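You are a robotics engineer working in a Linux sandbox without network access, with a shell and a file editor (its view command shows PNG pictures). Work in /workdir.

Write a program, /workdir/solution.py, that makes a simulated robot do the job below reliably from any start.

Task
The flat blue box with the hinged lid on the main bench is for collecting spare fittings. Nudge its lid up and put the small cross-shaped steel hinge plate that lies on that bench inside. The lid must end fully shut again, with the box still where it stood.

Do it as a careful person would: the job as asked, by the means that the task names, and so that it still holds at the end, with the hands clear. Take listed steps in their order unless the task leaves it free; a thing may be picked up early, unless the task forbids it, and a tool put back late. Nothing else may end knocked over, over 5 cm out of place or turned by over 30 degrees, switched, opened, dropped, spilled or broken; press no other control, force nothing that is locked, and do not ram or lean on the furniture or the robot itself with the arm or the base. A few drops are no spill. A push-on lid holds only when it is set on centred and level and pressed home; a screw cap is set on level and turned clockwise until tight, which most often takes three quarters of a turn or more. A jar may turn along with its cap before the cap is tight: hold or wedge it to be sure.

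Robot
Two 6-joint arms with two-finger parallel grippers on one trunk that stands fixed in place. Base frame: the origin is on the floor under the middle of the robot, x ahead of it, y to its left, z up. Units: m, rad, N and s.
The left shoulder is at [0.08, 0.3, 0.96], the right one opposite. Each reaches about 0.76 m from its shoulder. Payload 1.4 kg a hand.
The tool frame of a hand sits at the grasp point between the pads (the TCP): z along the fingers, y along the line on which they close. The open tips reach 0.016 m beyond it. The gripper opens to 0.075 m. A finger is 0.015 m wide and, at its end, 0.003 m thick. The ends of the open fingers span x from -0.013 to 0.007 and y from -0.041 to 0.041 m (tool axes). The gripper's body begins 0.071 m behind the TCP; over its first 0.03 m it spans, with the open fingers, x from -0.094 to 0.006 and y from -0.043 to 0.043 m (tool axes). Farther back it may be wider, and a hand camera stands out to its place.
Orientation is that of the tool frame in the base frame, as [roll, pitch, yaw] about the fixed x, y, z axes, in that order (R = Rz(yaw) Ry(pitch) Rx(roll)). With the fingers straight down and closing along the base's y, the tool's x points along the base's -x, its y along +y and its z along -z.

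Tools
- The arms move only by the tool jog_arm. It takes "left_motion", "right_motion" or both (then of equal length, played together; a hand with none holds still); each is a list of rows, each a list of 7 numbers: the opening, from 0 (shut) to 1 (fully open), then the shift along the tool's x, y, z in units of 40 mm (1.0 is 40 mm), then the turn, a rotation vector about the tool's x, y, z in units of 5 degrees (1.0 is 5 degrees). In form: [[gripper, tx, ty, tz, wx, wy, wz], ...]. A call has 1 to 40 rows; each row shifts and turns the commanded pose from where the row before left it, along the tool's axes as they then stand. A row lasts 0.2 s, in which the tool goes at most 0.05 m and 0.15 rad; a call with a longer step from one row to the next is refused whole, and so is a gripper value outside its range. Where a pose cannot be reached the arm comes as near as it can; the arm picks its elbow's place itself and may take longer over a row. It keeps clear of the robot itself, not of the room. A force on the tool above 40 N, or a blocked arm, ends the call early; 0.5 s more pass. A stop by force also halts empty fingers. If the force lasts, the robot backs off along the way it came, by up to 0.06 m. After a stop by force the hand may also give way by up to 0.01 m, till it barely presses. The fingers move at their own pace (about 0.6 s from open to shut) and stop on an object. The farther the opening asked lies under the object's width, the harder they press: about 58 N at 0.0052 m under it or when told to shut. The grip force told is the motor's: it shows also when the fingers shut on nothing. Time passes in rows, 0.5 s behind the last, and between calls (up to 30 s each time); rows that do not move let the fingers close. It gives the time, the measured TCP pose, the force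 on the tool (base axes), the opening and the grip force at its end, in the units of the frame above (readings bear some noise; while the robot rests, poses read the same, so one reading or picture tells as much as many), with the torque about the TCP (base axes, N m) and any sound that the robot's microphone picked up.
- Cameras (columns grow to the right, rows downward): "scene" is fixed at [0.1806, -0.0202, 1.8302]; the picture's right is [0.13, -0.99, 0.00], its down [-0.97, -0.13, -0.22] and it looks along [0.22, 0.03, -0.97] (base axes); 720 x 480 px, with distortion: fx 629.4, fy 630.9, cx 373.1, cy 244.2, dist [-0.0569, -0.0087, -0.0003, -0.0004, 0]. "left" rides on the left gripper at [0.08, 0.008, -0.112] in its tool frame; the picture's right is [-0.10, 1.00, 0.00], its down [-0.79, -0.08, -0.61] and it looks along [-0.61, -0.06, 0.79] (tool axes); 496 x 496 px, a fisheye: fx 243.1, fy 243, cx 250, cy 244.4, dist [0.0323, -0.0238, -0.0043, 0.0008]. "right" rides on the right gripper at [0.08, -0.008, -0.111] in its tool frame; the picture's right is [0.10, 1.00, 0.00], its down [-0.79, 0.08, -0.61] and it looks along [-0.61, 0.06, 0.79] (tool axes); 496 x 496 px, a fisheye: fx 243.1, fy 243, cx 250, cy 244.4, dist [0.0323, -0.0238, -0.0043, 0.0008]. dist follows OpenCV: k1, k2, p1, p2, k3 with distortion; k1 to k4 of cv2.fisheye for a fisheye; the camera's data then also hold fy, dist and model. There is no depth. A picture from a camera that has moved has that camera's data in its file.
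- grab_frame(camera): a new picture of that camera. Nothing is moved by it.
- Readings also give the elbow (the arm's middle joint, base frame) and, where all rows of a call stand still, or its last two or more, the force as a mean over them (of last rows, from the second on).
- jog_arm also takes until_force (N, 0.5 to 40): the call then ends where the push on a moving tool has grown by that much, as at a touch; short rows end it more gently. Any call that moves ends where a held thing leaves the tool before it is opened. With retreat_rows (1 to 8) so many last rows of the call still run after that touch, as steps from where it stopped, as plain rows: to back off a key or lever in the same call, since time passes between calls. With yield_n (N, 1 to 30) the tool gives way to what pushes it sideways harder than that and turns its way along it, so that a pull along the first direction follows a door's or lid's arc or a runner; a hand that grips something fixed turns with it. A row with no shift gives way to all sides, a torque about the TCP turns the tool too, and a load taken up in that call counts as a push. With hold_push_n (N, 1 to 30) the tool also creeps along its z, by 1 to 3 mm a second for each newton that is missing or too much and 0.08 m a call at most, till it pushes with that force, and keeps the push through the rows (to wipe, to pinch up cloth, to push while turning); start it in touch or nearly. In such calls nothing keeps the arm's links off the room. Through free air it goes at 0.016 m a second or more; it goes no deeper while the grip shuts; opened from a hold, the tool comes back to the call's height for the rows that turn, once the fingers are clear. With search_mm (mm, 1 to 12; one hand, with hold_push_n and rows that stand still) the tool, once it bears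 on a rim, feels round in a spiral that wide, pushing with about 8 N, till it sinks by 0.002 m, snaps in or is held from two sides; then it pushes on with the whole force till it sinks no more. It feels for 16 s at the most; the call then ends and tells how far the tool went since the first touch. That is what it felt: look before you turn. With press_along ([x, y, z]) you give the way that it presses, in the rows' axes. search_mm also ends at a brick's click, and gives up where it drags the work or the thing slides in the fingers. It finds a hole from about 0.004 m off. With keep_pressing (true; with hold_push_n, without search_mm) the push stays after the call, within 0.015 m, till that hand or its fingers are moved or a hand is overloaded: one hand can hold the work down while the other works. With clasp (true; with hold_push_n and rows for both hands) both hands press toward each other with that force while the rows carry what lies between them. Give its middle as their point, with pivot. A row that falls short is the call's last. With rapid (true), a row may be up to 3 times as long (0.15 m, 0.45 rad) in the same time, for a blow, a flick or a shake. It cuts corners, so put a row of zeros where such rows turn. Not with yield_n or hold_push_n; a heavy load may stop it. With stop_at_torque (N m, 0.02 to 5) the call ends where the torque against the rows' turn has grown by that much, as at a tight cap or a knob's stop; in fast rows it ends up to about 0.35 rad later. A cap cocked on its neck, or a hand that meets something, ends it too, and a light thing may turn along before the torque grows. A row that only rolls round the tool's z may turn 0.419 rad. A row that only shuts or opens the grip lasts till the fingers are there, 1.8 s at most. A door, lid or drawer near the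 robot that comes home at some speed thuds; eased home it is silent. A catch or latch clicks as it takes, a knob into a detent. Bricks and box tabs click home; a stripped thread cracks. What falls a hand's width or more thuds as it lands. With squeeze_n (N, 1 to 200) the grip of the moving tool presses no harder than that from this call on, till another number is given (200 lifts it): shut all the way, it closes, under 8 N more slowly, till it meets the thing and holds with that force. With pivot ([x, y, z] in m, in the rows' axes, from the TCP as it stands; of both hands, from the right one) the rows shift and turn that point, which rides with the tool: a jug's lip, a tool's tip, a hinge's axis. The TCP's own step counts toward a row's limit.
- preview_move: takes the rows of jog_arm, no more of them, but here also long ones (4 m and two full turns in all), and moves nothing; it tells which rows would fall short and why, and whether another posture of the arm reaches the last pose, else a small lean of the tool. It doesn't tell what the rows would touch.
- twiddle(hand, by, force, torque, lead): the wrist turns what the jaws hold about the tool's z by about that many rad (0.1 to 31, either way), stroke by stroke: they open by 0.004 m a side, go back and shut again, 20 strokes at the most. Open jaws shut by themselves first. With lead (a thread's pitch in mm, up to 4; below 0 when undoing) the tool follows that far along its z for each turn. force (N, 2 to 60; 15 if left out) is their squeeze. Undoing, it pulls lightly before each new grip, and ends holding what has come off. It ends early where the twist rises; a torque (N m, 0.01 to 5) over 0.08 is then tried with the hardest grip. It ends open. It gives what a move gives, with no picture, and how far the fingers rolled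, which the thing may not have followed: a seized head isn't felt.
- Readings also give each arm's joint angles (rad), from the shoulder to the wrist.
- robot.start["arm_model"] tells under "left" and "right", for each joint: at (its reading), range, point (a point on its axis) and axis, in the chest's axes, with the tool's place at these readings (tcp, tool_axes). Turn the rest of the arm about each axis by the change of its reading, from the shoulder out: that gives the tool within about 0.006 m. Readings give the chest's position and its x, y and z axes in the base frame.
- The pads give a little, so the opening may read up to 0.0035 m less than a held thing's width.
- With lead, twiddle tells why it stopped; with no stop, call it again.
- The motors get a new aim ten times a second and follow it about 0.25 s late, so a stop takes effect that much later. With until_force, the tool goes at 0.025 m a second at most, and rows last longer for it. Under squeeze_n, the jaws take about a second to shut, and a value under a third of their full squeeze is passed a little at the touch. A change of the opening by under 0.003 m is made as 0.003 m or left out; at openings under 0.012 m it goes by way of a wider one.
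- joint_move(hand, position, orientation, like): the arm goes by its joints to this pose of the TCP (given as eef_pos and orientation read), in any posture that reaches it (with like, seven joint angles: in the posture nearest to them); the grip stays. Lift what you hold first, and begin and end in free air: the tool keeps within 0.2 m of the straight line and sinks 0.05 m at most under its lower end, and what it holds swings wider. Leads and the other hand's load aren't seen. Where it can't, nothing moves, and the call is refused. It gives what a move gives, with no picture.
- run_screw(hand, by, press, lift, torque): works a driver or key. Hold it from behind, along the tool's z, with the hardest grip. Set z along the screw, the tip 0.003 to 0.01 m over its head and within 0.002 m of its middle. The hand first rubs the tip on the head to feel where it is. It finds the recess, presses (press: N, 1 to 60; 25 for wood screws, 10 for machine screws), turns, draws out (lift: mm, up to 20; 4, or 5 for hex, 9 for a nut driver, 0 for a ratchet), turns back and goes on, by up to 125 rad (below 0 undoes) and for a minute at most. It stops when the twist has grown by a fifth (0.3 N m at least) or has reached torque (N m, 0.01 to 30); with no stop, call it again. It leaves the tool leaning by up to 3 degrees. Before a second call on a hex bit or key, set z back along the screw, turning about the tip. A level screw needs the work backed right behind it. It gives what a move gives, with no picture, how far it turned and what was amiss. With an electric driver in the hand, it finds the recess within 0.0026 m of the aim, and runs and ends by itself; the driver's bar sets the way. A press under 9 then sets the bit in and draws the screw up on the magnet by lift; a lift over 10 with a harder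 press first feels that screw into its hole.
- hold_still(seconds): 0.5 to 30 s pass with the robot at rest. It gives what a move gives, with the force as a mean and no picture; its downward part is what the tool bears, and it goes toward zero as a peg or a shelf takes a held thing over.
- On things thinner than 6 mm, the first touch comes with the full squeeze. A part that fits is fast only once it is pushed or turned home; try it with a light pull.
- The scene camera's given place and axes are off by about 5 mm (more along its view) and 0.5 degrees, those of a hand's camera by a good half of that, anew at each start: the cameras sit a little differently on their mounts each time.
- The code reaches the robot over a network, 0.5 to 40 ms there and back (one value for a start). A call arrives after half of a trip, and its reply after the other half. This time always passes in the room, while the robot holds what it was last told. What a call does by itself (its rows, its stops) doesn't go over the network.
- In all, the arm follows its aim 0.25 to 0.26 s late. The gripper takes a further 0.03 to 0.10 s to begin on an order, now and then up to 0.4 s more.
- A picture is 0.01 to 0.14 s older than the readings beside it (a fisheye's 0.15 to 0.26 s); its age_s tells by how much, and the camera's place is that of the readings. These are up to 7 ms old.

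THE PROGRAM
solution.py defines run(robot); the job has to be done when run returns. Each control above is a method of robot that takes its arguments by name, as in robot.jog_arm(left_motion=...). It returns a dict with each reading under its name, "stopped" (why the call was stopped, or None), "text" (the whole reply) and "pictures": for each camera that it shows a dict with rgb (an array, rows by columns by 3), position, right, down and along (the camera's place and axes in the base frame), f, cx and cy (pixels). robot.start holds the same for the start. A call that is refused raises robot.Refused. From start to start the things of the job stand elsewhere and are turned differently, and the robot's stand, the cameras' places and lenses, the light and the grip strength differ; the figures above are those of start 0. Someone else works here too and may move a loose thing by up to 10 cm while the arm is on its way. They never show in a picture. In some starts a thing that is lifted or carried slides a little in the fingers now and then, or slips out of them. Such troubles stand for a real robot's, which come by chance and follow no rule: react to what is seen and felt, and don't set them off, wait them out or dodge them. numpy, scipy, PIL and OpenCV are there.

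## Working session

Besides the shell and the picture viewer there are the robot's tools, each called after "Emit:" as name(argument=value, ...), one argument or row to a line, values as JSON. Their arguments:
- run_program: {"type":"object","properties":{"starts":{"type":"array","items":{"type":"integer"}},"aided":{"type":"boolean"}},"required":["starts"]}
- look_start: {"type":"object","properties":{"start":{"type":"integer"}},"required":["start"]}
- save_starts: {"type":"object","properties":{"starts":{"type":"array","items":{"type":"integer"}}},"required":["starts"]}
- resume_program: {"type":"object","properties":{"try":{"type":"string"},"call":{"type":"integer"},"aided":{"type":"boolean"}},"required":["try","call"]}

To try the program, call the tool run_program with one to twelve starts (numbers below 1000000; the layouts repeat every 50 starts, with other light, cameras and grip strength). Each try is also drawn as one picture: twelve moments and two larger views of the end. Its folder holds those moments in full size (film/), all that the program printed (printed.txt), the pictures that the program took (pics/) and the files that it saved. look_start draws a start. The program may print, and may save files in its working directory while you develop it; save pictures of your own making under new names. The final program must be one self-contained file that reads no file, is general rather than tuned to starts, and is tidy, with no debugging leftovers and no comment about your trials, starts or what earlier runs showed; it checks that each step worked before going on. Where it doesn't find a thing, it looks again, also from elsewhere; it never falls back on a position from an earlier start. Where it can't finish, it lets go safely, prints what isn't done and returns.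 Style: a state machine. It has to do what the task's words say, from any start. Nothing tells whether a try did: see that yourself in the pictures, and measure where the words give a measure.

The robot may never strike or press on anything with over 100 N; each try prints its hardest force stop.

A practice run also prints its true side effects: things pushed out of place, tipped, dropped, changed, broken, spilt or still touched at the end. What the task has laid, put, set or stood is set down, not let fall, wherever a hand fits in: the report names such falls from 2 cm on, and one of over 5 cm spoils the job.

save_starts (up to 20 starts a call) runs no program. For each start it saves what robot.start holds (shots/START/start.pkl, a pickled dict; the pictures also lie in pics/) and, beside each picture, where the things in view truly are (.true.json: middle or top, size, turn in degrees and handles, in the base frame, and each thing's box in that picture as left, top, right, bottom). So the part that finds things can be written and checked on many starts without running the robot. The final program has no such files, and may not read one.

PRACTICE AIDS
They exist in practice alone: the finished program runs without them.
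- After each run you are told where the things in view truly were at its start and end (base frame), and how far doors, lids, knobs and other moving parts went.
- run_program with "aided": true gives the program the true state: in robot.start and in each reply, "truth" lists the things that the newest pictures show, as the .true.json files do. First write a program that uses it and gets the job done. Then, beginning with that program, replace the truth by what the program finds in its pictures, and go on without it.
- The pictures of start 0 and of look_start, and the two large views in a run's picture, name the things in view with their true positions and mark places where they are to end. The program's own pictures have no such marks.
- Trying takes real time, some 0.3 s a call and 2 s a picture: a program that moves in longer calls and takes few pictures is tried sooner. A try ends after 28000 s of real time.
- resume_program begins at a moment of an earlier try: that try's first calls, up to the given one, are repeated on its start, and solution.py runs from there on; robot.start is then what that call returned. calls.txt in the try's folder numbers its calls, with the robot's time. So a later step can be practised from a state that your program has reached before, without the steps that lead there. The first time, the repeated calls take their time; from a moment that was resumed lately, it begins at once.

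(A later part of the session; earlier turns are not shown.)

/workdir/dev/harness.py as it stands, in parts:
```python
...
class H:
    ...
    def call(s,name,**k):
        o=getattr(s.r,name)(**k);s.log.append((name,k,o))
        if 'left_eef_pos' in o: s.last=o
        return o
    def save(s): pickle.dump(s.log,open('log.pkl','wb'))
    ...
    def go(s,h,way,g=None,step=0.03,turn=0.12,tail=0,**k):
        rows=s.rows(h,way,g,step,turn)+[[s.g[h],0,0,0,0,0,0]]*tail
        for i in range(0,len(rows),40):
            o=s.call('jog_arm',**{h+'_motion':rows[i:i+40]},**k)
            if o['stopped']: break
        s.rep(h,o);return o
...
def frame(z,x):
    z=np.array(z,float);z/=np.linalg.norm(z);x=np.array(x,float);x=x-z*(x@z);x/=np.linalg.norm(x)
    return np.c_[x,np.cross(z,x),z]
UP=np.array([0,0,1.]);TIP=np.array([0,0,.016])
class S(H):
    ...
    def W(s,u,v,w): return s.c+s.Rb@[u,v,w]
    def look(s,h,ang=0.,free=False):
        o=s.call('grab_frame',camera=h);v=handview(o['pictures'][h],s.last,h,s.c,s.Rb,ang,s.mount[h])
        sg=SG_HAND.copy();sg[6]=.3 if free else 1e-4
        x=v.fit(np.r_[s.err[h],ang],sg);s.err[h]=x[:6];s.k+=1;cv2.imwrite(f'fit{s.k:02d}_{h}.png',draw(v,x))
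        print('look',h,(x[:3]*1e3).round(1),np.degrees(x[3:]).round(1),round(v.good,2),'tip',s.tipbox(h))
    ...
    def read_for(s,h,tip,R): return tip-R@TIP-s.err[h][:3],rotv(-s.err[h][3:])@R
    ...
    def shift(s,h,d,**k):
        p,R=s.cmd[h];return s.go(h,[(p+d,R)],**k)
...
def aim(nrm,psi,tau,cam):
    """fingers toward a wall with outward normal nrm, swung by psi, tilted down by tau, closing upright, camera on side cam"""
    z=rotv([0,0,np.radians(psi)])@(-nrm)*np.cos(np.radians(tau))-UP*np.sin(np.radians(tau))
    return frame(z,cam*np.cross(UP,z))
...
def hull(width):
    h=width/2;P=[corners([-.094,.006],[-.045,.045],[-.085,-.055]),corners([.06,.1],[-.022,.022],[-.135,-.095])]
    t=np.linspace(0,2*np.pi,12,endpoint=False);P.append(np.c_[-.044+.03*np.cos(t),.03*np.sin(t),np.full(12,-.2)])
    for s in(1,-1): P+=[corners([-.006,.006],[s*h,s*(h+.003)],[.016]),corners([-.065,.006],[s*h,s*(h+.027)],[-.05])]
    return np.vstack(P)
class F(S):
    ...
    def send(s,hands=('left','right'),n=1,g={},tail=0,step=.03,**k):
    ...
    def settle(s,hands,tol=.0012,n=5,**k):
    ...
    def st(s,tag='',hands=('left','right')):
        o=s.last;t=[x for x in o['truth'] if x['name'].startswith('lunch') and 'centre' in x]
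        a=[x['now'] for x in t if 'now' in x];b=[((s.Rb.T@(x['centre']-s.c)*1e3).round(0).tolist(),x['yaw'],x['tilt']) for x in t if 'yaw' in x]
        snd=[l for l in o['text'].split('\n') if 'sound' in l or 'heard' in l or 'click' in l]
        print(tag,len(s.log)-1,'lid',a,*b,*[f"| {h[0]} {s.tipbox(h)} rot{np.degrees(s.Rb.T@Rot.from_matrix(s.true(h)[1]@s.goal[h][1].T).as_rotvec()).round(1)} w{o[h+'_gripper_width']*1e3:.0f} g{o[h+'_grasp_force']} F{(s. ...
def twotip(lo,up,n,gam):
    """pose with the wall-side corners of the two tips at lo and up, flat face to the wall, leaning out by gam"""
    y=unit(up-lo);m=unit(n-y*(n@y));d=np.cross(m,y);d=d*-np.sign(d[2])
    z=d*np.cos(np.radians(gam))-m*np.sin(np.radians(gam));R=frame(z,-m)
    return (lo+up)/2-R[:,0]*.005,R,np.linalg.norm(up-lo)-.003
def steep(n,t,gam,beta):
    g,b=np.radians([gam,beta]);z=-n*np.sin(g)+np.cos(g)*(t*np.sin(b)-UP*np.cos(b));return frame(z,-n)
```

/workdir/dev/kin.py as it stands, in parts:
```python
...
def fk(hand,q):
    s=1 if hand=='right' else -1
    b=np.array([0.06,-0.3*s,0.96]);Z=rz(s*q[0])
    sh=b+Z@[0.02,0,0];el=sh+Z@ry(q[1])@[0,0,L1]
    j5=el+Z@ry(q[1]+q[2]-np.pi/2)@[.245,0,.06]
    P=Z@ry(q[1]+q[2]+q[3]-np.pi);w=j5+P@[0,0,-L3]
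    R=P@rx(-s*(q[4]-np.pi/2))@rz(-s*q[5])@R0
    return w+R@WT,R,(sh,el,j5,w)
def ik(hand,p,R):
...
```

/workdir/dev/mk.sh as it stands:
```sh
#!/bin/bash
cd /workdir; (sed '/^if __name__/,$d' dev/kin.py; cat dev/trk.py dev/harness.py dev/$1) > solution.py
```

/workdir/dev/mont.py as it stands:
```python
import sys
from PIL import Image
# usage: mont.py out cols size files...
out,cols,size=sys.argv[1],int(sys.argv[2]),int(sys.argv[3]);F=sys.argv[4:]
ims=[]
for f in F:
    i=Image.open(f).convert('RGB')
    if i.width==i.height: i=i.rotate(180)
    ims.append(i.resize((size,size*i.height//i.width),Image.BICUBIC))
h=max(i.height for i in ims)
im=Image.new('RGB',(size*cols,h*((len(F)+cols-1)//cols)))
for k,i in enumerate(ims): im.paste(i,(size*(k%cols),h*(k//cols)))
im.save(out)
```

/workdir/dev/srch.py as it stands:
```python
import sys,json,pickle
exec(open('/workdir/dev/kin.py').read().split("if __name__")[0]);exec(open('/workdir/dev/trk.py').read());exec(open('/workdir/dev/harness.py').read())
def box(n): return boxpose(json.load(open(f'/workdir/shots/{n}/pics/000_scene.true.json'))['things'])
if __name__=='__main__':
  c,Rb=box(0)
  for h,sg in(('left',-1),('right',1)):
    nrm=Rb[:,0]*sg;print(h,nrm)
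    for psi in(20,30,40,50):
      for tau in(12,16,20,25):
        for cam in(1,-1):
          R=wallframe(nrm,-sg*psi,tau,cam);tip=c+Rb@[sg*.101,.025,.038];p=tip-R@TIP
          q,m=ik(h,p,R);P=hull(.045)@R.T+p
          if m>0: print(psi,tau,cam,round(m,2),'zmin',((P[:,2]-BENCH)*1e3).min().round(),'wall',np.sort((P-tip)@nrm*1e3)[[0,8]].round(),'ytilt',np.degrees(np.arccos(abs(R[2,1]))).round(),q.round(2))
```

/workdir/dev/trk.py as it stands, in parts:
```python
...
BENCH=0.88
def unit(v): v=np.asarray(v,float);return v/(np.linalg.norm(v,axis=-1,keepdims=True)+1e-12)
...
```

Emit:
run_program(
  starts=[22],
  aided=true,
)

```text
start 22: the program ran to its end; ended at 49 s after 58 calls; force stops 0; side effects: lunch box was pushed out of place; lunch box lid is still touched; picture: runs/015_start22/film.png
truly, at the start (base frame, m): hinge plate middle [0.598, 0.165, 0.884], turned 180.0 degrees; round knob middle [0.635, -0.258, 0.892], turned 90.0 degrees; lunch box middle [0.536, -0.06, 0.901], turned -97.0 degrees; lunch box lid middle [0.533, -0.06, 0.947], turned to -0.0 degrees (shut 0.0, open 105.0); freshly glued block middle [0.51, 0.69, 0.905], turned -88.0 degrees; filled trim board middle [0.8, -0.35, 0.889], turned -88.0 degrees; freshly glued block middle [0.57, 0.69, 0.905], turned -90.0 degrees; dark pine sample middle [0.675, 0.64, 0.89], turned -87.0 degrees; mitred return piece middle [0.77, -0.55, 0.889], turned -90.0 degrees; middle runner screw middle [0.84, 0.35, 0.91], slid to 0.0 (shut 0.0, open 0.014)
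truly, at the end (base frame, m): hinge plate middle [0.598, 0.165, 0.884], turned 180.0 degrees; lunch box lid middle [0.561, -0.068, 0.961], turned to 0.0 degrees (shut 0.0, open 105.0); lunch box middle [0.552, -0.065, 0.916], turned -107.0 degrees; round knob middle [0.635, -0.258, 0.892], turned 90.0 degrees; marked drawer front middle [0.84, -0.03, 0.901], turned -90.0 degrees; middle runner screw middle [0.84, 0.35, 0.91], slid to 0.0 (shut 0.0, open 0.014); filled trim board middle [0.8, -0.35, 0.889], turned -88.0 degrees
truly, parts that move: lunch box lid turns from 0 (shut) to 105 (open) degrees: -0 at the start, -0 to -0 on the way, 0 at the end; middle runner screw slides from 0 (shut) to 14 (open) mm: 0 at the start, 0 to 0 on the way, 0 at the end
.8]
look right [-11.5 -24.5   4.6] [-4.4 -1.4  5.1 -0. ] 0.84 tip [-12.9  99.7  32.4]
look left [-28.8 -12.1  -3.3] [ 0.8  1.2  9.5 -0. ] 0.91 tip [67.7 76.7 34.8]
near 35 lid [-0.0] ([5.0, -20.0, 22.0], -106.0, 0) | l [84.4 47.6 33.7] rot[0.2 0.2 0. ] w75 g0.1 F[0. 2. 2.] | r [-9.5 99.5 32.9] rot[-0.1  0.1 -0.1] w0 g34.0 F[ 1.  0. -0.] 
squeeze 36 lid [-0.0] ([-1.0, -22.0, 22.0], -107.0, 0) | l [86.8 46.2 33.3] rot[ 0.1 -0.2  0.4] w0 g39.0 F[0. 2. 2.] 
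squeeze 37 lid [-0.0] ([-1.0, -22.0, 22.0], -107.0, 0) | l [86.9 46.1 33.3] rot[ 0.1 -0.2  0.4] w0 g39.3 F[0. 1. 1.] 
squeeze 38 lid [-0.0] ([-1.0, -22.0, 22.0], -107.0, 0) | l [86.9 46.1 33.3] rot[ 0.1 -0.2  0.4] w0 g38.5 F[-0.  1.  1.] 
look left [-21.6 -32.1 -11.7] [1.  3.1 8.7 0. ] 0.28 tip [67.9 36.7 24.6]
look right [-27.6  -8.7  10.1] [-4.5 -0.2  9.4  0. ] 0.84 tip [ 5.  91.7 39.7]
under 46 lid [-0.0] ([-1.0, -22.0, 22.0], -107.0, 0) | l [67.9 36.6 24.5] rot[ 2.   0.  -0.4] w0 g39.2 F[1. 2. 0.] | r [-9.5 72.  33.6] rot[0.1 0.1 0.1] w0 g34.1 F[-2.  1.  0.] 
lift 47 lid [-0.0] ([-1.0, -22.0, 22.0], -107.0, 0) | r [-10.6  71.8  33.5] rot[ 0.2  0.6 -0.2] w0 g33.9 F[-0.  0. -6.] 
lift 48 lid [-0.0] ([-2.0, -23.0, 22.0], -107.0, 0) | r [-10.5  72.9  40. ] rot[ 0.2  0.6 -0.1] w0 g33.7 F[-1. -0. -4.] 
lift 49 lid [-0.0] ([-2.0, -23.0, 22.0], -107.0, 0) | r [-11.5  73.2  44.7] rot[ 0.2  0.7 -0.1] w0 g34.0 F[ 1. -1. -4.] 
lift 50 lid [0.0] ([-3.0, -23.0, 22.0], -106.0, 0) | r [-13.7  73.8  46.3] rot[ 0.7  1.7 -0.3] w0 g33.5 F[-0.  0. -5.] 
lift 51 lid [0.0] ([-3.0, -22.0, 24.0], -106.0, 2) | r [-14.3  74.6  51.3] rot[ 0.9  1.4 -0.4] w0 g33.4 F[ 1. -1. -5.] 
lift 52 lid [0.0] ([-3.0, -22.0, 25.0], -106.0, 4) | r [-14.3  75.2  55.4] rot[ 1.   1.5 -0.3] w0 g33.7 F[ 1. -0. -4.] 
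lift 53 lid [0.0] ([-3.0, -21.0, 28.0], -106.0, 6) | r [-13.4  74.5  61.7] rot[ 0.9  1.5 -0.3] w0 g33.9 F[-1. -2. -5.] 
lift 54 lid [0.0] ([-4.0, -20.0, 31.0], -106.0, 9) | r [-13.9  74.8  68. ] rot[ 1.   1.5 -0.3] w0 g33.8 F[ 1. -1. -6.] 
lift 55 lid [0.0] ([-3.0, -18.0, 34.0], -107.0, 11) | r [-13.2  73.4  74.1] rot[ 1.   1.5 -0.4] w0 g34.2 F[-0.  1. -4.] 
lift 56 lid [0.0] ([-3.0, -17.0, 36.0], -107.0, 14) | r [-13.7  73.3  80.4] rot[ 1.   1.5 -0.4] w0 g33.5 F[ 0. -0. -4.] 
look right [-38.1  -5.9 -12.6] [-6.9 -8.4  8.6  6.5] 0.88 tip [-12.5  83.5  59.8]
end 58 lid [0.0] ([-3.0, -17.0, 36.0], -107.0, 14) | l [68.  36.5 24.5] rot[ 2.   0.  -0.3] w0 g39.3 F[-0.  2.  0.] | r [-12.5  83.5  59.8] rot[-7.5  2.1 -1.1] w0 g33.5 F[ 0. -0. -4.]
```

```bash
cd /workdir/runs/015_start22; head -8 printed.txt; python - <<'EOF'
import pickle
L=pickle.load(open('log.pkl','rb'))
for i,(n,k,o) in enumerate(L[:38]):
    t=[(x['centre'],x['yaw']) for x in o['truth'] if x['name']=='lunch box' and 'centre' in x]
    print(i,n,list(k)[:1],t,o.get('left_eef_pos'),o.get('left_gripper_width'))
EOF
python ../../dev/mont.py ../../dev/c.png 4 330 fit01_left.png fit02_left.png fit05_left.png fit06_left.png
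```

```text
look left [ 2.4  1.2 -0.8] [ 0.9  1.9  0.7 -0. ] 0.86 tip [114.9  72.4  88.4]
look left [ 1.3  1.4 -5.7] [ 1.1  1.7  1.1 -0. ] 0.97 tip [112.7  78.   28.2]
look right [-11.4 -21.2   5.4] [-4.5 -2.1  4.2  0. ] 0.89 tip [-31.5 108.8  94.8]
look right [-11.5 -24.5   4.6] [-4.4 -1.4  5.1 -0. ] 0.84 tip [-12.9  99.7  32.4]
look left [-28.8 -12.1  -3.3] [ 0.8  1.2  9.5 -0. ] 0.91 tip [67.7 76.7 34.8]
near 35 lid [-0.0] ([5.0, -20.0, 22.0], -106.0, 0) | l [84.4 47.6 33.7] rot[0.2 0.2 0. ] w75 g0.1 F[0. 2. 2.] | r [-9.5 99.5 32.9] rot[-0.1  0.1 -0.1] w0 g34.0 F[ 1.  0. -0.] 
squeeze 36 lid [-0.0] ([-1.0, -22.0, 22.0], -107.0, 0) | l [86.8 46.2 33.3] rot[ 0.1 -0.2  0.4] w0 g39.0 F[0. 2. 2.] 
squeeze 37 lid [-0.0] ([-1.0, -22.0, 22.0], -107.0, 0) | l [86.9 46.1 33.3] rot[ 0.1 -0.2  0.4] w0 g39.3 F[0. 1. 1.] 
0 start [] [([0.536, -0.06, 0.901], -97.0)] [0.3976, 0.3026, 0.885] 0.075
1 jog_arm ['left_motion'] [([0.536, -0.06, 0.901], -97.0)] [0.3959, 0.3024, 0.9918] 0.075
2 jog_arm ['right_motion'] [([0.536, -0.06, 0.901], -97.0)] [0.396, 0.3023, 0.992] 0.075
3 joint_move ['hand'] [([0.536, -0.06, 0.901], -97.0)] [0.4689, 0.0735, 1.0207] 0.075
4 jog_arm ['left_motion'] [([0.536, -0.06, 0.901], -97.0)] [0.4679, 0.0726, 0.9776] 0.075
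5 grab_frame ['camera'] [([0.536, -0.06, 0.901], -97.0)] None None
6 jog_arm ['left_motion'] [([0.536, -0.06, 0.901], -97.0)] [0.4647, 0.0723, 0.9277] 0.075
7 jog_arm ['left_motion'] [([0.536, -0.06, 0.901], -97.0)] [0.463, 0.0712, 0.9219] 0.075
8 jog_arm ['left_motion'] [([0.536, -0.06, 0.901], -97.0)] [0.463, 0.0711, 0.9219] 0.075
9 jog_arm ['left_motion'] [([0.536, -0.06, 0.901], -97.0)] [0.463, 0.0711, 0.9219] 0.075
10 grab_frame ['camera'] [([0.536, -0.06, 0.901], -97.0)] None None
11 jog_arm ['left_motion'] [([0.536, -0.06, 0.901], -97.0)] [0.4616, 0.0705, 0.9227] 0.075
12 jog_arm ['left_motion'] [([0.536, -0.06, 0.901], -97.0)] [0.4651, 0.0696, 0.9276] 0.075
13 jog_arm ['left_motion'] [([0.536, -0.06, 0.901], -97.0)] [0.4655, 0.0701, 0.9278] 0.075
14 jog_arm ['left_motion'] [([0.536, -0.06, 0.901], -97.0)] [0.466, 0.0702, 0.9284] 0.075
15 jog_arm ['left_motion'] [([0.536, -0.06, 0.901], -97.0)] [0.4643, 0.0708, 0.9261] 0.075
16 jog_arm ['left_motion'] [([0.536, -0.06, 0.901], -97.0)] [0.4643, 0.0712, 0.9273] 0.075
17 joint_move ['hand'] [([0.547, -0.042, 0.902], -101.0)] [0.4643, 0.0712, 0.9273] 0.075
18 jog_arm ['right_motion'] [([0.547, -0.042, 0.902], -101.0)] [0.4643, 0.0713, 0.9273] 0.075
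19 grab_frame ['camera'] [([0.547, -0.042, 0.902], -101.0)] None None
20 jog_arm ['right_motion'] [([0.547, -0.042, 0.902], -101.0)] [0.4643, 0.0713, 0.9273] 0.075
21 jog_arm ['right_motion'] [([0.547, -0.042, 0.902], -101.0)] [0.4643, 0.0714, 0.9274] 0.075
22 grab_frame ['camera'] [([0.547, -0.042, 0.902], -101.0)] None None
23 jog_arm ['right_motion'] [([0.547, -0.042, 0.902], -101.0)] [0.4643, 0.0714, 0.9274] 0.075
24 jog_arm ['right_motion'] [([0.547, -0.042, 0.902], -101.0)] [0.4643, 0.0714, 0.9274] 0.075
25 jog_arm ['right_motion'] [([0.547, -0.042, 0.902], -101.0)] [0.4643, 0.0714, 0.9274] 0.075
26 jog_arm ['left_motion'] [([0.552, -0.05, 0.902], -104.0)] [0.4887, 0.0467, 0.9349] 0.075
27 jog_arm ['left_motion'] [([0.555, -0.057, 0.902], -106.0)] [0.4911, 0.0389, 0.9305] 0.075
28 jog_arm ['left_motion'] [([0.556, -0.057, 0.902], -106.0)] [0.4904, 0.0382, 0.9304] 0.075
29 jog_arm ['left_motion'] [([0.556, -0.058, 0.902], -106.0)] [0.4906, 0.0379, 0.9301] 0.075
30 jog_arm ['left_motion'] [([0.556, -0.058, 0.902], -106.0)] [0.4901, 0.0374, 0.9301] 0.075
31 jog_arm ['left_motion'] [([0.556, -0.058, 0.902], -106.0)] [0.4874, 0.0386, 0.9261] 0.075
32 grab_frame ['camera'] [([0.556, -0.058, 0.902], -106.0)] None None
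33 jog_arm ['left_motion'] [([0.556, -0.058, 0.902], -106.0)] [0.5098, 0.0512, 0.916] 0.075
34 jog_arm ['left_motion'] [([0.556, -0.058, 0.902], -106.0)] [0.5174, 0.0505, 0.9245] 0.075
35 jog_arm ['left_motion'] [([0.556, -0.058, 0.902], -106.0)] [0.5199, 0.0528, 0.925] 0.075
36 jog_arm ['left_motion'] [([0.558, -0.064, 0.902], -107.0)] [0.5215, 0.0549, 0.9246] 0.0
37 jog_arm ['left_motion'] [([0.558, -0.064, 0.902], -107.0)] [0.5216, 0.055, 0.9246] 0.0
```

View /workdir/dev/c.png

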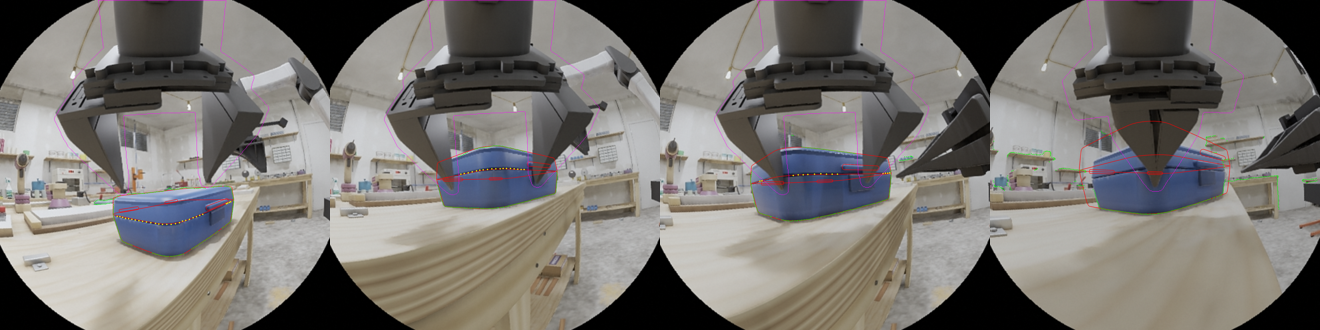

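```bash
cd /workdir; cat >> dev/harness.py <<'EOF'
def travel(s,h,tip,R,g=None):
    q0=ik(h,*s.cmd[h])[0];q1,m=ik(h,*s.read_for(h,tip,R));assert m>0,m
    n=int(np.ceil(abs(q1-q0).max()/.1))+1;way=[fk(h,q0+(q1-q0)*i/n)[:2] for i in range(1,n+1)]
    print('travel',h,'low',round(min((hull(.075)@R.T+p)[:,2].min() for p,R in way)-BENCH,3))
    s.go(h,way,g=g,step=.045,turn=.14);s.goal[h]=(tip,R)
F.travel=travel
EOF
cat > dev/e11.py <<'EOF'
def run(robot):
    h=F(robot);n=h.Rb[:,1];u=h.Rb[:,0];L,Rt='left','right';d=unit(n+u)
    try:
        for a in(L,Rt): h.shift(a,UP*.11)
        tau=np.radians(30);RA=frame(-d*np.cos(tau)-UP*np.sin(tau),-UP);RB=aim(n,25,17,-1)
        A=h.W(.104,.068,.034)-d*.024
        for a,t,R,g in((Rt,h.W(-.01,.10,.034),RB,0),(L,A+d*.04,RA,1)):
            h.travel(a,t+UP*.14,R,g);h.goal[a]=(t+UP*.04,R);h.send([a]);h.look(a);h.goal[a]=(t,R);h.settle([a]);h.look(a);h.settle([a])
        h.goal[L]=(A,RA);h.settle([L]);h.look(L);h.st('near')
        for sq in(8,20,45):
            h.go(L,[h.cmd[L]],g=0,tail=6,squeeze_n=sq);h.st('squeeze',[L])
        h.look(L)
        h.goal[Rt]=(h.W(-.01,.074,.034),RB);h.look(Rt);h.settle([Rt]);h.st('under')
        for k in range(10):
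            h.goal[Rt]=(h.W(-.01,.074,.034+.006*(k+1)),RB);h.send([Rt]);h.st('lift',[Rt])
        h.look(Rt,free=True);h.call('grab_frame',camera='scene');h.st('end')
    finally: h.save()
EOF
dev/mk.sh e11.py
```

```text
(no output)
```

Emit:
run_program(
  starts=[22],
  aided=true,
)

```text
start 22: the program ran to its end; ended at 50 s after 52 calls; force stops 0; side effects: lunch box was pushed out of place; lunch box lid is still touched; picture: runs/016_start22/film.png
truly, at the start (base frame, m): hinge plate middle [0.598, 0.165, 0.884], turned 180.0 degrees; round knob middle [0.635, -0.258, 0.892], turned 90.0 degrees; lunch box middle [0.536, -0.06, 0.901], turned -97.0 degrees; lunch box lid middle [0.533, -0.06, 0.947], turned to -0.0 degrees (shut 0.0, open 105.0); freshly glued block middle [0.51, 0.69, 0.905], turned -88.0 degrees; filled trim board middle [0.8, -0.35, 0.889], turned -88.0 degrees; freshly glued block middle [0.57, 0.69, 0.905], turned -90.0 degrees; dark pine sample middle [0.675, 0.64, 0.89], turned -87.0 degrees; mitred return piece middle [0.77, -0.55, 0.889], turned -90.0 degrees; middle runner screw middle [0.84, 0.35, 0.91], slid to 0.0 (shut 0.0, open 0.014)
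truly, at the end (base frame, m): hinge plate middle [0.598, 0.165, 0.884], turned 180.0 degrees; lunch box lid middle [0.54, -0.071, 0.961], turned to 0.0 degrees (shut 0.0, open 105.0); lunch box middle [0.532, -0.07, 0.916], turned -99.0 degrees; round knob middle [0.635, -0.258, 0.892], turned 90.0 degrees; marked drawer front middle [0.84, -0.03, 0.901], turned -90.0 degrees
truly, parts that move: lunch box lid turns from 0 (shut) to 105 (open) degrees: -0 at the start, -0 to -0 on the way, 0 at the end; middle runner screw slides from 0 (shut) to 14 (open) mm: 0 at the start, 0 to 0 on the way, 0 at the end
88 tip [118.6  75.7  74.9]
look left [ 1.4  1.2 -5.6] [ 1.1  1.8  1.  -0. ] 0.95 tip [115.8  79.3  31.7]
look left [ 1.3  1.1 -6.1] [ 1.2  1.7  1.2 -0. ] 0.96 tip [86.8 51.8 33.7]
near 29 lid [-0.0] ([0.0, 0.0, 21.0], -97.0, 0) | l [86.8 51.8 33.7] rot[ 0.  -0.  -0.1] w75 g0.1 F[ 2.  3. -0.] | r [-9.4 99.6 35.8] rot[-0.1 -0.   0. ] w0 g34.0 F[-0. -0. -1.] 
squeeze 30 lid [-0.0] ([-7.0, -6.0, 22.0], -98.0, 0) | l [86.9 51.7 31.7] rot[ 0.6 -0.6  0.7] w0 g36.0 F[1. 4. 0.] 
squeeze 31 lid [-0.0] ([-7.0, -6.0, 22.0], -98.0, 0) | l [86.9 51.6 31.7] rot[ 0.6 -0.6  0.7] w0 g36.0 F[1. 3. 1.] 
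squeeze 32 lid [-0.0] ([-7.0, -6.0, 22.0], -98.0, 0) | l [86.9 51.5 31.8] rot[ 0.6 -0.6  0.7] w0 g35.9 F[2. 2. 0.] 
look left [-7.6  8.5 -6.1] [ 1.   1.6  2.4 -0. ] 0.97 tip [93.2 61.  31.9]
look right [-10.    7.1  11.6] [-4.6  0.4  1.   0. ] 0.83 tip [ -5.9 108.8  41.1]
under 40 lid [-0.0] ([-7.0, -6.0, 22.0], -98.0, 0) | l [93.1 60.9 31.9] rot[ 0.4 -0.4  1.8] w0 g35.7 F[ 1.  3. -0.] | r [-10.1  74.2  32.8] rot[ 0.1  0.1 -0.2] w0 g33.7 F[ 0. -1. -4.] 
lift 41 lid [-0.0] ([-7.0, -6.0, 22.0], -98.0, 0) | r [-10.1  74.4  39.1] rot[ 0.1 -0.1 -0.1] w0 g33.9 F[-0. -1. -2.] 
lift 42 lid [-0.0] ([-7.0, -6.0, 22.0], -98.0, 0) | r [-10.2  74.5  44.8] rot[-0.2 -0.3 -0.1] w0 g33.7 F[-0. -1. -4.] 
lift 43 lid [-0.0] ([-7.0, -6.0, 22.0], -98.0, 0) | r [-11.   74.7  47.4] rot[ 0.2  0.1 -0.2] w0 g34.0 F[-0. -1. -5.] 
lift 44 lid [0.0] ([-8.0, -6.0, 22.0], -98.0, 0) | r [-12.6  76.   47.9] rot[ 0.9  1.  -0.2] w0 g33.9 F[-1.  0. -5.] 
lift 45 lid [0.0] ([-8.0, -5.0, 23.0], -98.0, 2) | r [-12.9  76.6  51.8] rot[ 1.2  1.3 -0.2] w0 g33.8 F[-0.  1. -6.] 
lift 46 lid [0.0] ([-9.0, -3.0, 26.0], -98.0, 4) | r [-13.2  77.1  57.7] rot[ 1.2  1.3 -0.2] w0 g33.8 F[-0. -1. -5.] 
lift 47 lid [0.0] ([-9.0, -2.0, 29.0], -98.0, 7) | r [-13.6  77.5  63.7] rot[ 1.2  1.3 -0.2] w0 g33.6 F[-1. -0. -4.] 
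lift 48 lid [0.0] ([-10.0, -0.0, 32.0], -98.0, 9) | r [-14.   77.7  70.9] rot[ 1.3  1.4 -0.2] w0 g33.6 F[-1. -1. -4.] 
lift 49 lid [0.0] ([-10.0, 1.0, 34.0], -99.0, 12) | r [-14.3  77.9  76. ] rot[ 1.3  1.4 -0.2] w0 g34.0 F[ 1. -1. -6.] 
lift 50 lid [0.0] ([-10.0, 3.0, 36.0], -99.0, 14) | r [-14.4  77.8  80.6] rot[ 1.2  1.5 -0.2] w0 g34.3 F[-0. -0. -7.] 
look right [-19.1   7.1  -8.1] [-6.  -7.2  1.2  7.4] 0.84 tip [-15.5  86.3  62.8]
end 52 lid [0.0] ([-10.0, 3.0, 36.0], -99.0, 14) | l [93.  60.8 32. ] rot[ 0.4 -0.4  1.8] w0 g35.4 F[ 1.  3. -0.] | r [-15.5  86.3  62.8] rot[-6.5  1.8  0.2] w0 g34.3 F[-0. -0. -7.]
```

```bash
cd /workdir/dev; cat > t1.py <<'EOF'
from srch import *
for st in(46,20,38,19):
 c,Rb=box(st);n=Rb[:,1];W=lambda *a:c+Rb@np.array(a);t=Rb[:,0];print(st,t)
 for gam in(25,35):
  for wu in(.036,.06):
   tip,R,d=twotip(W(-.025,.0635,.012),W(.005,.07,wu),n,gam);p=tip-R@TIP
   q,m=ik('left',p,R);P=hull(d)@R.T+p
   if q is not None: print(gam,wu,round(d,3),round(m,2),q.round(2),'zmin',np.sort((P[:,2]-BENCH)*1e3)[:4].round())
 for R in(steep(-n,t,35,30),aim(-n,-20,30,1),aim(-n,0,30,1)): print(ik('right',W(0,-.068,.036)-R@TIP,R))
EOF
python t1.py
```

```text
46 [ 0.6639 -0.7478 -0.    ]
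25 0.036 0.036 0.78 [0.28 0.89 1.14 0.69 0.82 1.18] zmin [ 1.  6.  8. 10.]
25 0.06 0.054 0.62 [0.25 0.78 1.5  0.1  0.65 1.23] zmin [-2. -2.  7. 10.]
35 0.036 0.036 0.61 [0.25 1.08 0.86 0.92 0.65 1.06] zmin [-15.  -3.   2.   5.]
35 0.06 0.054 0.45 [0.23 0.93 1.25 0.35 0.48 1.1 ] zmin [-13. -11.  -2.   7.]
(array([ 0.6254, -0.0009,  2.4219,  0.009 ,  1.9282,  2.7383]), np.float64(-0.6793113774625659))
(array([ 0.428 ,  0.0047,  2.5998, -0.5096,  1.6149,  1.5963]), np.float64(0.45418071531203585))
(array([ 0.2452,  0.0967,  2.4822, -0.431 ,  1.1586,  1.3156]), np.float64(0.5717561678347498))
20 [ 0.5659 -0.8244 -0.    ]
25 0.036 0.036 0.77 [0.37 0.86 1.19 0.7  0.8  1.14] zmin [ 1.  6.  8. 10.]
25 0.06 0.054 0.59 [0.34 0.76 1.53 0.13 0.63 1.19] zmin [-2. -2.  7. 10.]
35 0.036 0.036 0.59 [0.34 1.05 0.9  0.95 0.64 1.01] zmin [-15.  -3.   2.   5.]
35 0.06 0.054 0.43 [0.32 0.92 1.27 0.4  0.46 1.04] zmin [-13. -11.  -2.   7.]
(array([ 0.7518, -0.1844,  2.5639,  0.1427,  2.0838,  2.9557]), np.float64(-0.8967446373369179))
(array([ 0.5253, -0.2583,  2.809 , -0.4399,  1.8063,  1.7098]), np.float64(0.24495245642141095))
(array([ 0.267 , -0.1756,  2.7489, -0.4538,  1.2824,  1.3987]), np.float64(0.30512798534623053))
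38 [ 0.9466 -0.3225 -0.    ]
25 0.036 0.036 0.47 [0.14 0.38 2.03 0.05 1.02 1.59] zmin [ 1.  6.  8. 10.]
25 0.06 0.054 0.48 [ 0.12  0.37  2.26 -0.5   0.96  1.58] zmin [-2. -2.  7. 10.]
35 0.036 0.036 0.52 [0.09 0.48 1.97 0.05 0.81 1.54] zmin [-15.  -3.   2.   5.]
35 0.06 0.054 0.52 [ 0.07  0.48  2.16 -0.48  0.75  1.54] zmin [-13. -11.  -2.   7.]
(array([ 0.4907,  0.199 ,  2.2128, -0.048 ,  1.4782,  2.2593]), np.float64(-0.2003293484989288))
(array([ 0.3439,  0.3055,  2.2088, -0.3484,  1.1015,  1.2737]), np.float64(0.7852963788053904))
(array([ 0.2668,  0.4633,  1.9168, -0.0093,  0.7712,  0.9348]), np.float64(0.736185258570118))
19 [ 0.9144 -0.4048 -0.    ]
25 0.036 0.036 0.21 [0.54 0.66 1.61 0.08 1.23 1.85] zmin [ 1.  6.  8. 10.]
25 0.06 0.054 0.3 [ 0.55  0.63  1.86 -0.44  1.25  1.76] zmin [-2. -2.  7. 10.]
35 0.036 0.036 0.22 [ 0.49  0.73  1.59 -0.    1.02  1.84] zmin [-15.  -3.   2.   5.]
35 0.06 0.054 0.31 [ 0.49  0.71  1.79 -0.48  1.03  1.75] zmin [-13. -11.  -2.   7.]
(array([-0.0761,  0.0382,  2.3753,  0.0446,  1.1552,  1.8927]), np.float64(0.16632496148324782))
(array([-0.1929,  0.2191,  2.2616, -0.093 ,  0.7558,  0.9114]), np.float64(0.7207807239746951))
(array([-0.2117,  0.4548,  1.853 ,  0.4947,  0.5588,  0.3942]), np.float64(0.5238218495129513))
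```

```bash
cd /workdir; cat > dev/e12.py <<'EOF'
def run(robot):
    h=F(robot);n=h.Rb[:,1];u=h.Rb[:,0];L,Rt='left','right'
    try:
        for a in(L,Rt): h.shift(a,UP*.11)
        lo=h.W(-.025,.0643,.017)
        def pose(w): return twotip(lo,h.W(0.,.0705,w),n,27)
        A,RA,d=pose(.037);RB=aim(-n,-10,28,1);B=h.W(-.02,-.0705,.036)
        for a,t,R,g in((Rt,B-n*.02,RB,0),(L,A+n*.02,RA,d/.075)):
            h.travel(a,t+UP*.14,R,g);h.goal[a]=(t+UP*.04,R);h.send([a]);h.look(a);h.goal[a]=(t,R);h.settle([a]);h.look(a)
        h.goal={L:(A+n*.004,RA),Rt:(B-n*.004,RB)};h.settle([L,Rt]);h.look(L);h.look(Rt);h.settle([L,Rt]);h.st('near')
        h.goal={L:(A,RA),Rt:(B,RB)}
        for N in(3,8,15):
            h.wr[L]=np.r_[-n*N,np.cross(lo-A,-n*N)];h.wr[Rt][:3]=n*N;h.send(n=2);h.st('press')
        h.look(L);h.look(Rt)
        for w in(.041,.045,.049,.053,.057,.061,.066):
            A,RA,d=pose(w);h.goal[L]=(A,RA);h.wr[L]=np.r_[-n*N,np.cross(lo-A,-n*N)];h.send([L],g={L:d/.075});h.st('open',[L]);h.call('grab_frame',camera=L)
        h.look(L,free=True);h.call('grab_frame',camera='scene');h.st('end')
    finally: h.save()
EOF
dev/mk.sh e12.py
```

```text
(no output)
```

Emit:
run_program(
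  starts=[38],
  aided=true,
)

```text
start 38: the program ran to its end; ended at 35 s after 47 calls; force stops 0; side effects: lunch box was pushed out of place; lunch box is still touched; picture: runs/017_start38/film.png
truly, at the start (base frame, m): hinge plate middle [0.505, 0.274, 0.884], turned -70.0 degrees; lunch box top [0.479, 0.034, 0.884], turned 161.0 degrees; round knob middle [0.535, -0.238, 0.892], turned 90.0 degrees; lunch box middle [0.479, 0.034, 0.901], turned 161.0 degrees; lunch box lid middle [0.48, 0.037, 0.947], turned to -0.0 degrees (shut 0.0, open 105.0); filled trim board middle [0.7, -0.35, 0.889], turned -88.0 degrees; freshly glued block middle [0.41, 0.69, 0.905], turned -88.0 degrees; freshly glued block middle [0.47, 0.69, 0.905], turned -90.0 degrees; dark pine sample middle [0.575, 0.64, 0.89], turned -87.0 degrees; middle runner screw middle [0.74, 0.35, 0.91], slid to 0.0 (shut 0.0, open 0.014); right runner screw middle [0.74, 0.24, 0.896], slid to 0.014 (shut 0.0, open 0.014); mitred return piece middle [0.67, -0.55, 0.889], turned -90.0 degrees
truly, at the end (base frame, m): hinge plate middle [0.505, 0.274, 0.884], turned -70.0 degrees; lunch box middle [0.472, 0.017, 0.946], turned 149.0 degrees; lunch box lid middle [0.47, -0.005, 0.986], turned to -0.0 degrees (shut 0.0, open 105.0); round knob middle [0.535, -0.238, 0.892], turned 90.0 degrees; marked drawer front middle [0.74, -0.03, 0.901], turned -90.0 degrees; right runner screw middle [0.74, 0.24, 0.896], slid to 0.014 (shut 0.0, open 0.014); middle runner screw middle [0.74, 0.35, 0.91], slid to 0.0 (shut 0.0, open 0.014); filled trim board middle [0.7, -0.35, 0.889], turned -88.0 degrees
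truly, parts that move: lunch box lid turns from 0 (shut) to 105 (open) degrees: -0 at the start, -0 to -0 on the way, -0 at the end; middle runner screw slides from 0 (shut) to 14 (open) mm: 0 at the start, 0 to 0 on the way, 0 at the end; right runner screw slides from 0 (shut) to 14 (open) mm: 14 at the start, 14 to 14 on the way, 14 at the end; left runner screw slides from 0 (shut) to 14 (open) mm: 0 at the start, 0 to 0 on the way, 0 at the end
look right [ 3.3  1.7 -2.3] [-2.7 -1.8  0.8  0. ] 0.92 tip [-13.9 -88.8  77.9]
look right [ 2.9  4.4 -5.7] [-2.5 -2.1  1.4  0. ] 0.88 tip [-22.2 -87.8  32. ]
travel left low 0.083
look left [  9.8   3.7 -10.5] [-0.9  8.   3.   0. ] 0.99 tip [-2.4 99.8 58.9]
look left [ 10.8   3.4 -12.6] [-0.8  8.6  3.2 -0. ] 0.94 tip [-10.4  91.5  22.9]
look left [ 11.2   1.7 -13.2] [-0.3  8.   2.6  0. ] 0.96 tip [-13.7  73.7  22.7]
look right [ 3.8  1.9 -7.3] [-2.6 -2.2  0.5 -0. ] 0.9 tip [-18.  -77.1  34.1]
near 26 lid [-0.0] ([0.0, 0.0, 22.0], 161.0, 0) | l [-11.7  75.9  24.5] rot[-0.1 -0.1 -0. ] w29 g0.0 F[ 5.  0. -1.] | r [-19.2 -75.4  35. ] rot[-0.1  0.4 -0.6] w0 g43.4 F[-3. -2.  0.] 
press 27 lid [-0.0] ([0.0, -1.0, 22.0], 161.0, 0) | l [-13.2  69.6  25.6] rot[-0.8 -0.  -0.5] w29 g0.1 F[ 4.  4. -2.] | r [-21.  -69.4  38.8] rot[ 0.3 -0.2  0. ] w0 g43.7 F[-3. -4.  0.] 
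press 28 lid [-0.0] ([-0.0, -2.0, 25.0], 161.0, 4) | l [-13.9  66.3  25.1] rot[-0.9  0.  -0.7] w29 g0.0 F[ 3.  7. -1.] | r [-22.4 -67.7  38. ] rot[0.1 0.1 0.2] w0 g44.0 F[-2. -7.  2.] 
press 29 lid [-0.0] ([-7.0, -4.0, 31.0], 156.0, 8) | l [-13.4  63.2  26.2] rot[-1.6  0.1 -0.6] w29 g0.0 F[ 2. 14. -0.] | r [-27.7 -64.9  39.6] rot[0.4 0.2 1.2] w0 g43.6 F[ -4. -13.  -1.] 
look left [ 14.7   9.6 -14.6] [ 5.8  4.1  8.1 -0. ] 0.97 tip [-11.8  74.2  24.2]
look right [ 16.4  -5.6 -22.9] [-3.7 -3.5  4.9  0. ] 0.95 tip [-14.2 -67.8  23.9]
open 32 lid [-0.0] ([5.0, -13.0, 54.0], 149.0, 20) | l [-10.8  59.7  39.9] rot[-1.3 -1.3 -0.7] w33 g1.6 F[-1.  8.  2.] 
open 34 lid [-0.0] ([3.0, -15.0, 57.0], 148.0, 23) | l [-11.2  57.1  46.8] rot[-2.  -1.9 -1.5] w36 g1.8 F[-1.  8.  4.] 
open 36 lid [-0.0] ([1.0, -16.0, 60.0], 148.0, 25) | l [-11.9  55.   51.3] rot[-2.4 -1.8 -2.3] w40 g2.2 F[2. 7. 3.] 
open 38 lid [-0.0] ([1.0, -18.0, 61.0], 148.0, 26) | l [-12.4  53.7  53.6] rot[-2.5 -1.6 -3. ] w40 g2.5 F[1. 8. 3.] 
open 40 lid [-0.0] ([-1.0, -17.0, 62.0], 149.0, 28) | l [-15.2  51.3  57.7] rot[-2.7 -1.7 -3.3] w45 g1.5 F[2. 8. 4.] 
open 42 lid [-0.0] ([-1.0, -18.0, 64.0], 149.0, 30) | l [-16.5  49.2  60.7] rot[-2.9 -1.9 -4.3] w48 g1.9 F[3. 8. 4.] 
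open 44 lid [-0.0] ([-1.0, -18.0, 66.0], 149.0, 31) | l [-17.9  46.9  64. ] rot[-3.1 -1.9 -5. ] w52 g1.5 F[1. 6. 5.] 
look left [ 16.9  27.7 -26.7] [ 8.7  8.3 10.6  6.3] 0.17 tip [-21.8  65.4  50.7]
end 47 lid [-0.0] ([-1.0, -18.0, 66.0], 149.0, 31) | l [-21.8  65.4  50.7] rot[-2.   3.  -2.3] w52 g1.5 F[1. 6. 5.] | r [-25.3 -66.   15.8] rot[-2.   0.8  6.5] w0 g43.6 F[-2. -7. -1.]
```

```bash
cd /workdir; python - <<'EOF'
s=open('dev/e12.py').read()
s=s.replace("B=h.W(-.02,-.0705,.036)","B=h.W(-.025,-.069,.028)")
s=s.replace("h.wr[L]=np.r_[-n*N,np.cross(lo-A,-n*N)];h.wr[Rt][:3]=n*N;","f=-n*N-UP*.25*N;h.wr[L]=np.r_[f,np.cross(lo-A,f)];h.wr[Rt][:3]=n*N-UP*.35*N;")
s=s.replace("h.wr[L]=np.r_[-n*N,np.cross(lo-A,-n*N)];h.send([L]","h.wr[L]=np.r_[f,np.cross(lo-A,f)];h.send([L]")
s=s.replace("h.look(L);h.look(Rt)\n        for w","h.call('grab_frame',camera=L)\n        for w")
open('dev/e12.py','w').write(s)
EOF
dev/mk.sh e12.py
```

```text
(no output)
```

Emit:
run_program(
  starts=[38],
  aided=true,
)

```text
start 38: the program ran to its end; ended at 37 s after 48 calls; force stops 0; side effects: lunch box was pushed out of place; lunch box is still touched; picture: runs/018_start38/film.png
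truly, at the start (base frame, m): hinge plate middle [0.505, 0.274, 0.884], turned -70.0 degrees; lunch box top [0.479, 0.034, 0.884], turned 161.0 degrees; round knob middle [0.535, -0.238, 0.892], turned 90.0 degrees; lunch box middle [0.479, 0.034, 0.901], turned 161.0 degrees; lunch box lid middle [0.48, 0.037, 0.947], turned to -0.0 degrees (shut 0.0, open 105.0); filled trim board middle [0.7, -0.35, 0.889], turned -88.0 degrees; freshly glued block middle [0.41, 0.69, 0.905], turned -88.0 degrees; freshly glued block middle [0.47, 0.69, 0.905], turned -90.0 degrees; dark pine sample middle [0.575, 0.64, 0.89], turned -87.0 degrees; middle runner screw middle [0.74, 0.35, 0.91], slid to 0.0 (shut 0.0, open 0.014); right runner screw middle [0.74, 0.24, 0.896], slid to 0.014 (shut 0.0, open 0.014); mitred return piece middle [0.67, -0.55, 0.889], turned -90.0 degrees
truly, at the end (base frame, m): hinge plate middle [0.505, 0.274, 0.884], turned -70.0 degrees; lunch box middle [0.479, 0.019, 0.912], turned 153.0 degrees; lunch box lid middle [0.477, 0.014, 0.957], turned to -0.0 degrees (shut 0.0, open 105.0); round knob middle [0.535, -0.238, 0.892], turned 90.0 degrees; right runner screw middle [0.74, 0.24, 0.896], slid to 0.014 (shut 0.0, open 0.014); marked drawer front middle [0.74, -0.03, 0.901], turned -90.0 degrees; middle runner screw middle [0.74, 0.35, 0.91], slid to 0.0 (shut 0.0, open 0.014); filled trim board middle [0.7, -0.35, 0.889], turned -88.0 degrees; left runner screw middle [0.74, 0.46, 0.91], slid to 0.0 (shut 0.0, open 0.014)
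truly, parts that move: lunch box lid turns from 0 (shut) to 105 (open) degrees: -0 at the start, -0 to -0 on the way, -0 at the end; middle runner screw slides from 0 (shut) to 14 (open) mm: 0 at the start, 0 to 0 on the way, 0 at the end; right runner screw slides from 0 (shut) to 14 (open) mm: 14 at the start, 14 to 14 on the way, 14 at the end; left runner screw slides from 0 (shut) to 14 (open) mm: 0 at the start, 0 to 0 on the way, 0 at the end
travel right low 0.073
look right [ 2.2  1.6 -3.4] [-2.5 -2.1  0.4  0. ] 0.91 tip [-20.1 -86.7  69.2]
look right [-0.1 -1.4  0.6] [-4.8 -1.3  2.2 -0. ] 0.88 tip [-26.8 -92.2  31.7]
travel left low 0.083
look left [ 9.3  3.6 -9.9] [-0.9  7.9  3.   0. ] 0.99 tip [-3.2 99.5 59.5]
look left [ 11.    3.1 -12.1] [-0.8  8.3  3.1 -0. ] 0.93 tip [-9.5 91.5 23.1]
look left [ 12.1   4.3 -13.8] [0.1 8.1 2.9 0. ] 0.96 tip [-12.9  75.5  22.5]
look right [ 1.2 -2.  -1.1] [-5.6 -1.   1.  -0. ] 0.86 tip [-23.5 -73.2  25.9]
near 28 lid [-0.0] ([0.0, 0.0, 22.0], 161.0, 0) | l [-11.8  75.   25. ] rot[-0.  -0.1 -0.2] w29 g0.1 F[-5. -0.  0.] | r [-25.6 -73.2  27.4] rot[-0.   0.2  0.2] w0 g43.8 F[-3. -0.  1.] 
press 29 lid [-0.0] ([-0.0, -2.0, 22.0], 161.0, 0) | l [-11.3  71.5  25. ] rot[-0.1 -0.  -0.2] w29 g0.0 F[-4.  2.  1.] | r [-25.  -72.   20.5] rot[-0.9  0.5 -0.4] w0 g43.5 F[-6. -5.  1.] 
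press 30 lid [-0.0] ([0.0, -3.0, 22.0], 161.0, 0) | l [-13.5  67.7  21.9] rot[ 0.1  0.7 -0.6] w29 g0.1 F[-1.  7.  2.] | r [-27.4 -71.6  14. ] rot[-1.8  1.2 -0.6] w0 g43.8 F[ 1. -6.  0.] 
press 31 lid [-0.0] ([1.0, -6.0, 26.0], 159.0, 5) | l [-15.   62.6  20.8] rot[ 0.1  0.5 -1.5] w29 g0.0 F[-1. 12.  3.] | r [-30.3 -70.4   6.8] rot[-3.   1.6 -0.7] w0 g43.4 F[ -2. -11.   2.] 
open 33 lid [-0.0] ([1.0, -8.0, 27.0], 158.0, 5) | l [-14.   62.3  25.8] rot[ 0.5  0.9 -1. ] w32 g0.0 F[-1. 10.  6.] 
open 35 lid [-0.0] ([3.0, -11.0, 29.0], 156.0, 7) | l [-11.8  61.2  30.7] rot[ 0.4  0.4 -1.1] w34 g0.0 F[-2. 10.  7.] 
open 37 lid [-0.0] ([4.0, -11.0, 30.0], 154.0, 8) | l [-10.3  60.5  35.3] rot[ 0.5 -0.4 -1.1] w38 g0.0 F[-3.  9.  7.] 
open 39 lid [-0.0] ([4.0, -12.0, 31.0], 154.0, 8) | l [-9.7 60.  39.5] rot[ 0.6 -0.9 -1. ] w40 g0.1 F[-1. 10.  7.] 
open 41 lid [-0.0] ([5.0, -13.0, 31.0], 153.0, 9) | l [-9.5 59.6 42.5] rot[ 0.7 -1.  -1.2] w44 g0.0 F[-1.  8.  7.] 
open 43 lid [-0.0] ([5.0, -14.0, 31.0], 153.0, 9) | l [-9.4 59.4 46. ] rot[ 0.5 -1.3 -1.5] w48 g0.0 F[ 1. 10.  6.] 
open 45 lid [-0.0] ([5.0, -14.0, 32.0], 153.0, 10) | l [-9.5 58.6 49.7] rot[ 0.5 -2.  -1.7] w52 g0.1 F[-1. 10.  7.] 
look left [  5.6  25.8 -35. ] [-9.  11.6 11.4  0.8] 0.97 tip [-21.5  78.3  29.5]
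end 48 lid [-0.0] ([5.0, -14.0, 32.0], 153.0, 10) | l [-21.5  78.3  29.5] rot[-8.4 -1.7  7.6] w52 g0.1 F[-1. 10.  7.] | r [-33.4 -71.    6.4] rot[-3.1  2.3 -0.1] w0 g43.9 F[ -1. -10.   1.]
```

```bash
cd /workdir; cat > dev/e10.py <<'EOF'
def run(robot):
    h=F(robot);n=h.Rb[:,1];u=h.Rb[:,0];L,Rt='left','right'
    try:
        for a in(L,Rt): h.shift(a,UP*.11)
        RA=aim(n,35,17,-1);z=unit(.45*n+np.array([.35,0,-1]));RB=frame(z,[-1,0,0])
        for a,t,R in((L,h.W(0,.10,.037),RA),(Rt,h.W(0,-.060,.09),RB)):
            h.travel(a,t+UP*.1,R,0);h.goal[a]=(t+UP*.04,R);h.send([a]);h.look(a);h.goal[a]=(t,R);h.settle([a]);h.look(a);h.settle([a])
        h.goal[Rt]=(h.W(0,-.060,.077),RB);h.settle([Rt]);h.goal[Rt]=(h.W(0,-.060,.073),RB)
        for D,H in((8,0),(16,4),(25,8),(32,12)):
            h.wr[Rt][:3]=-UP*D+n*H;h.send([Rt],n=3);h.st('press',[Rt])
        h.look(Rt);h.look(L)
        h.goal[L]=(h.W(0,.0755,.036),RA);h.settle([L]);h.look(L);h.settle([L])
        h.goal[L]=(h.W(0,.0755,.046),RA);h.send([L]);h.st('lift',[L])
        for k in range(14):
            h.wr[L][:3]=UP*(k+1);h.send([L]);h.st('lift',[L])
        h.look(L,free=True);h.call('grab_frame',camera='scene');h.st('end')
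    finally: h.save()
EOF
dev/mk.sh e10.py
```

```text
(no output)
```

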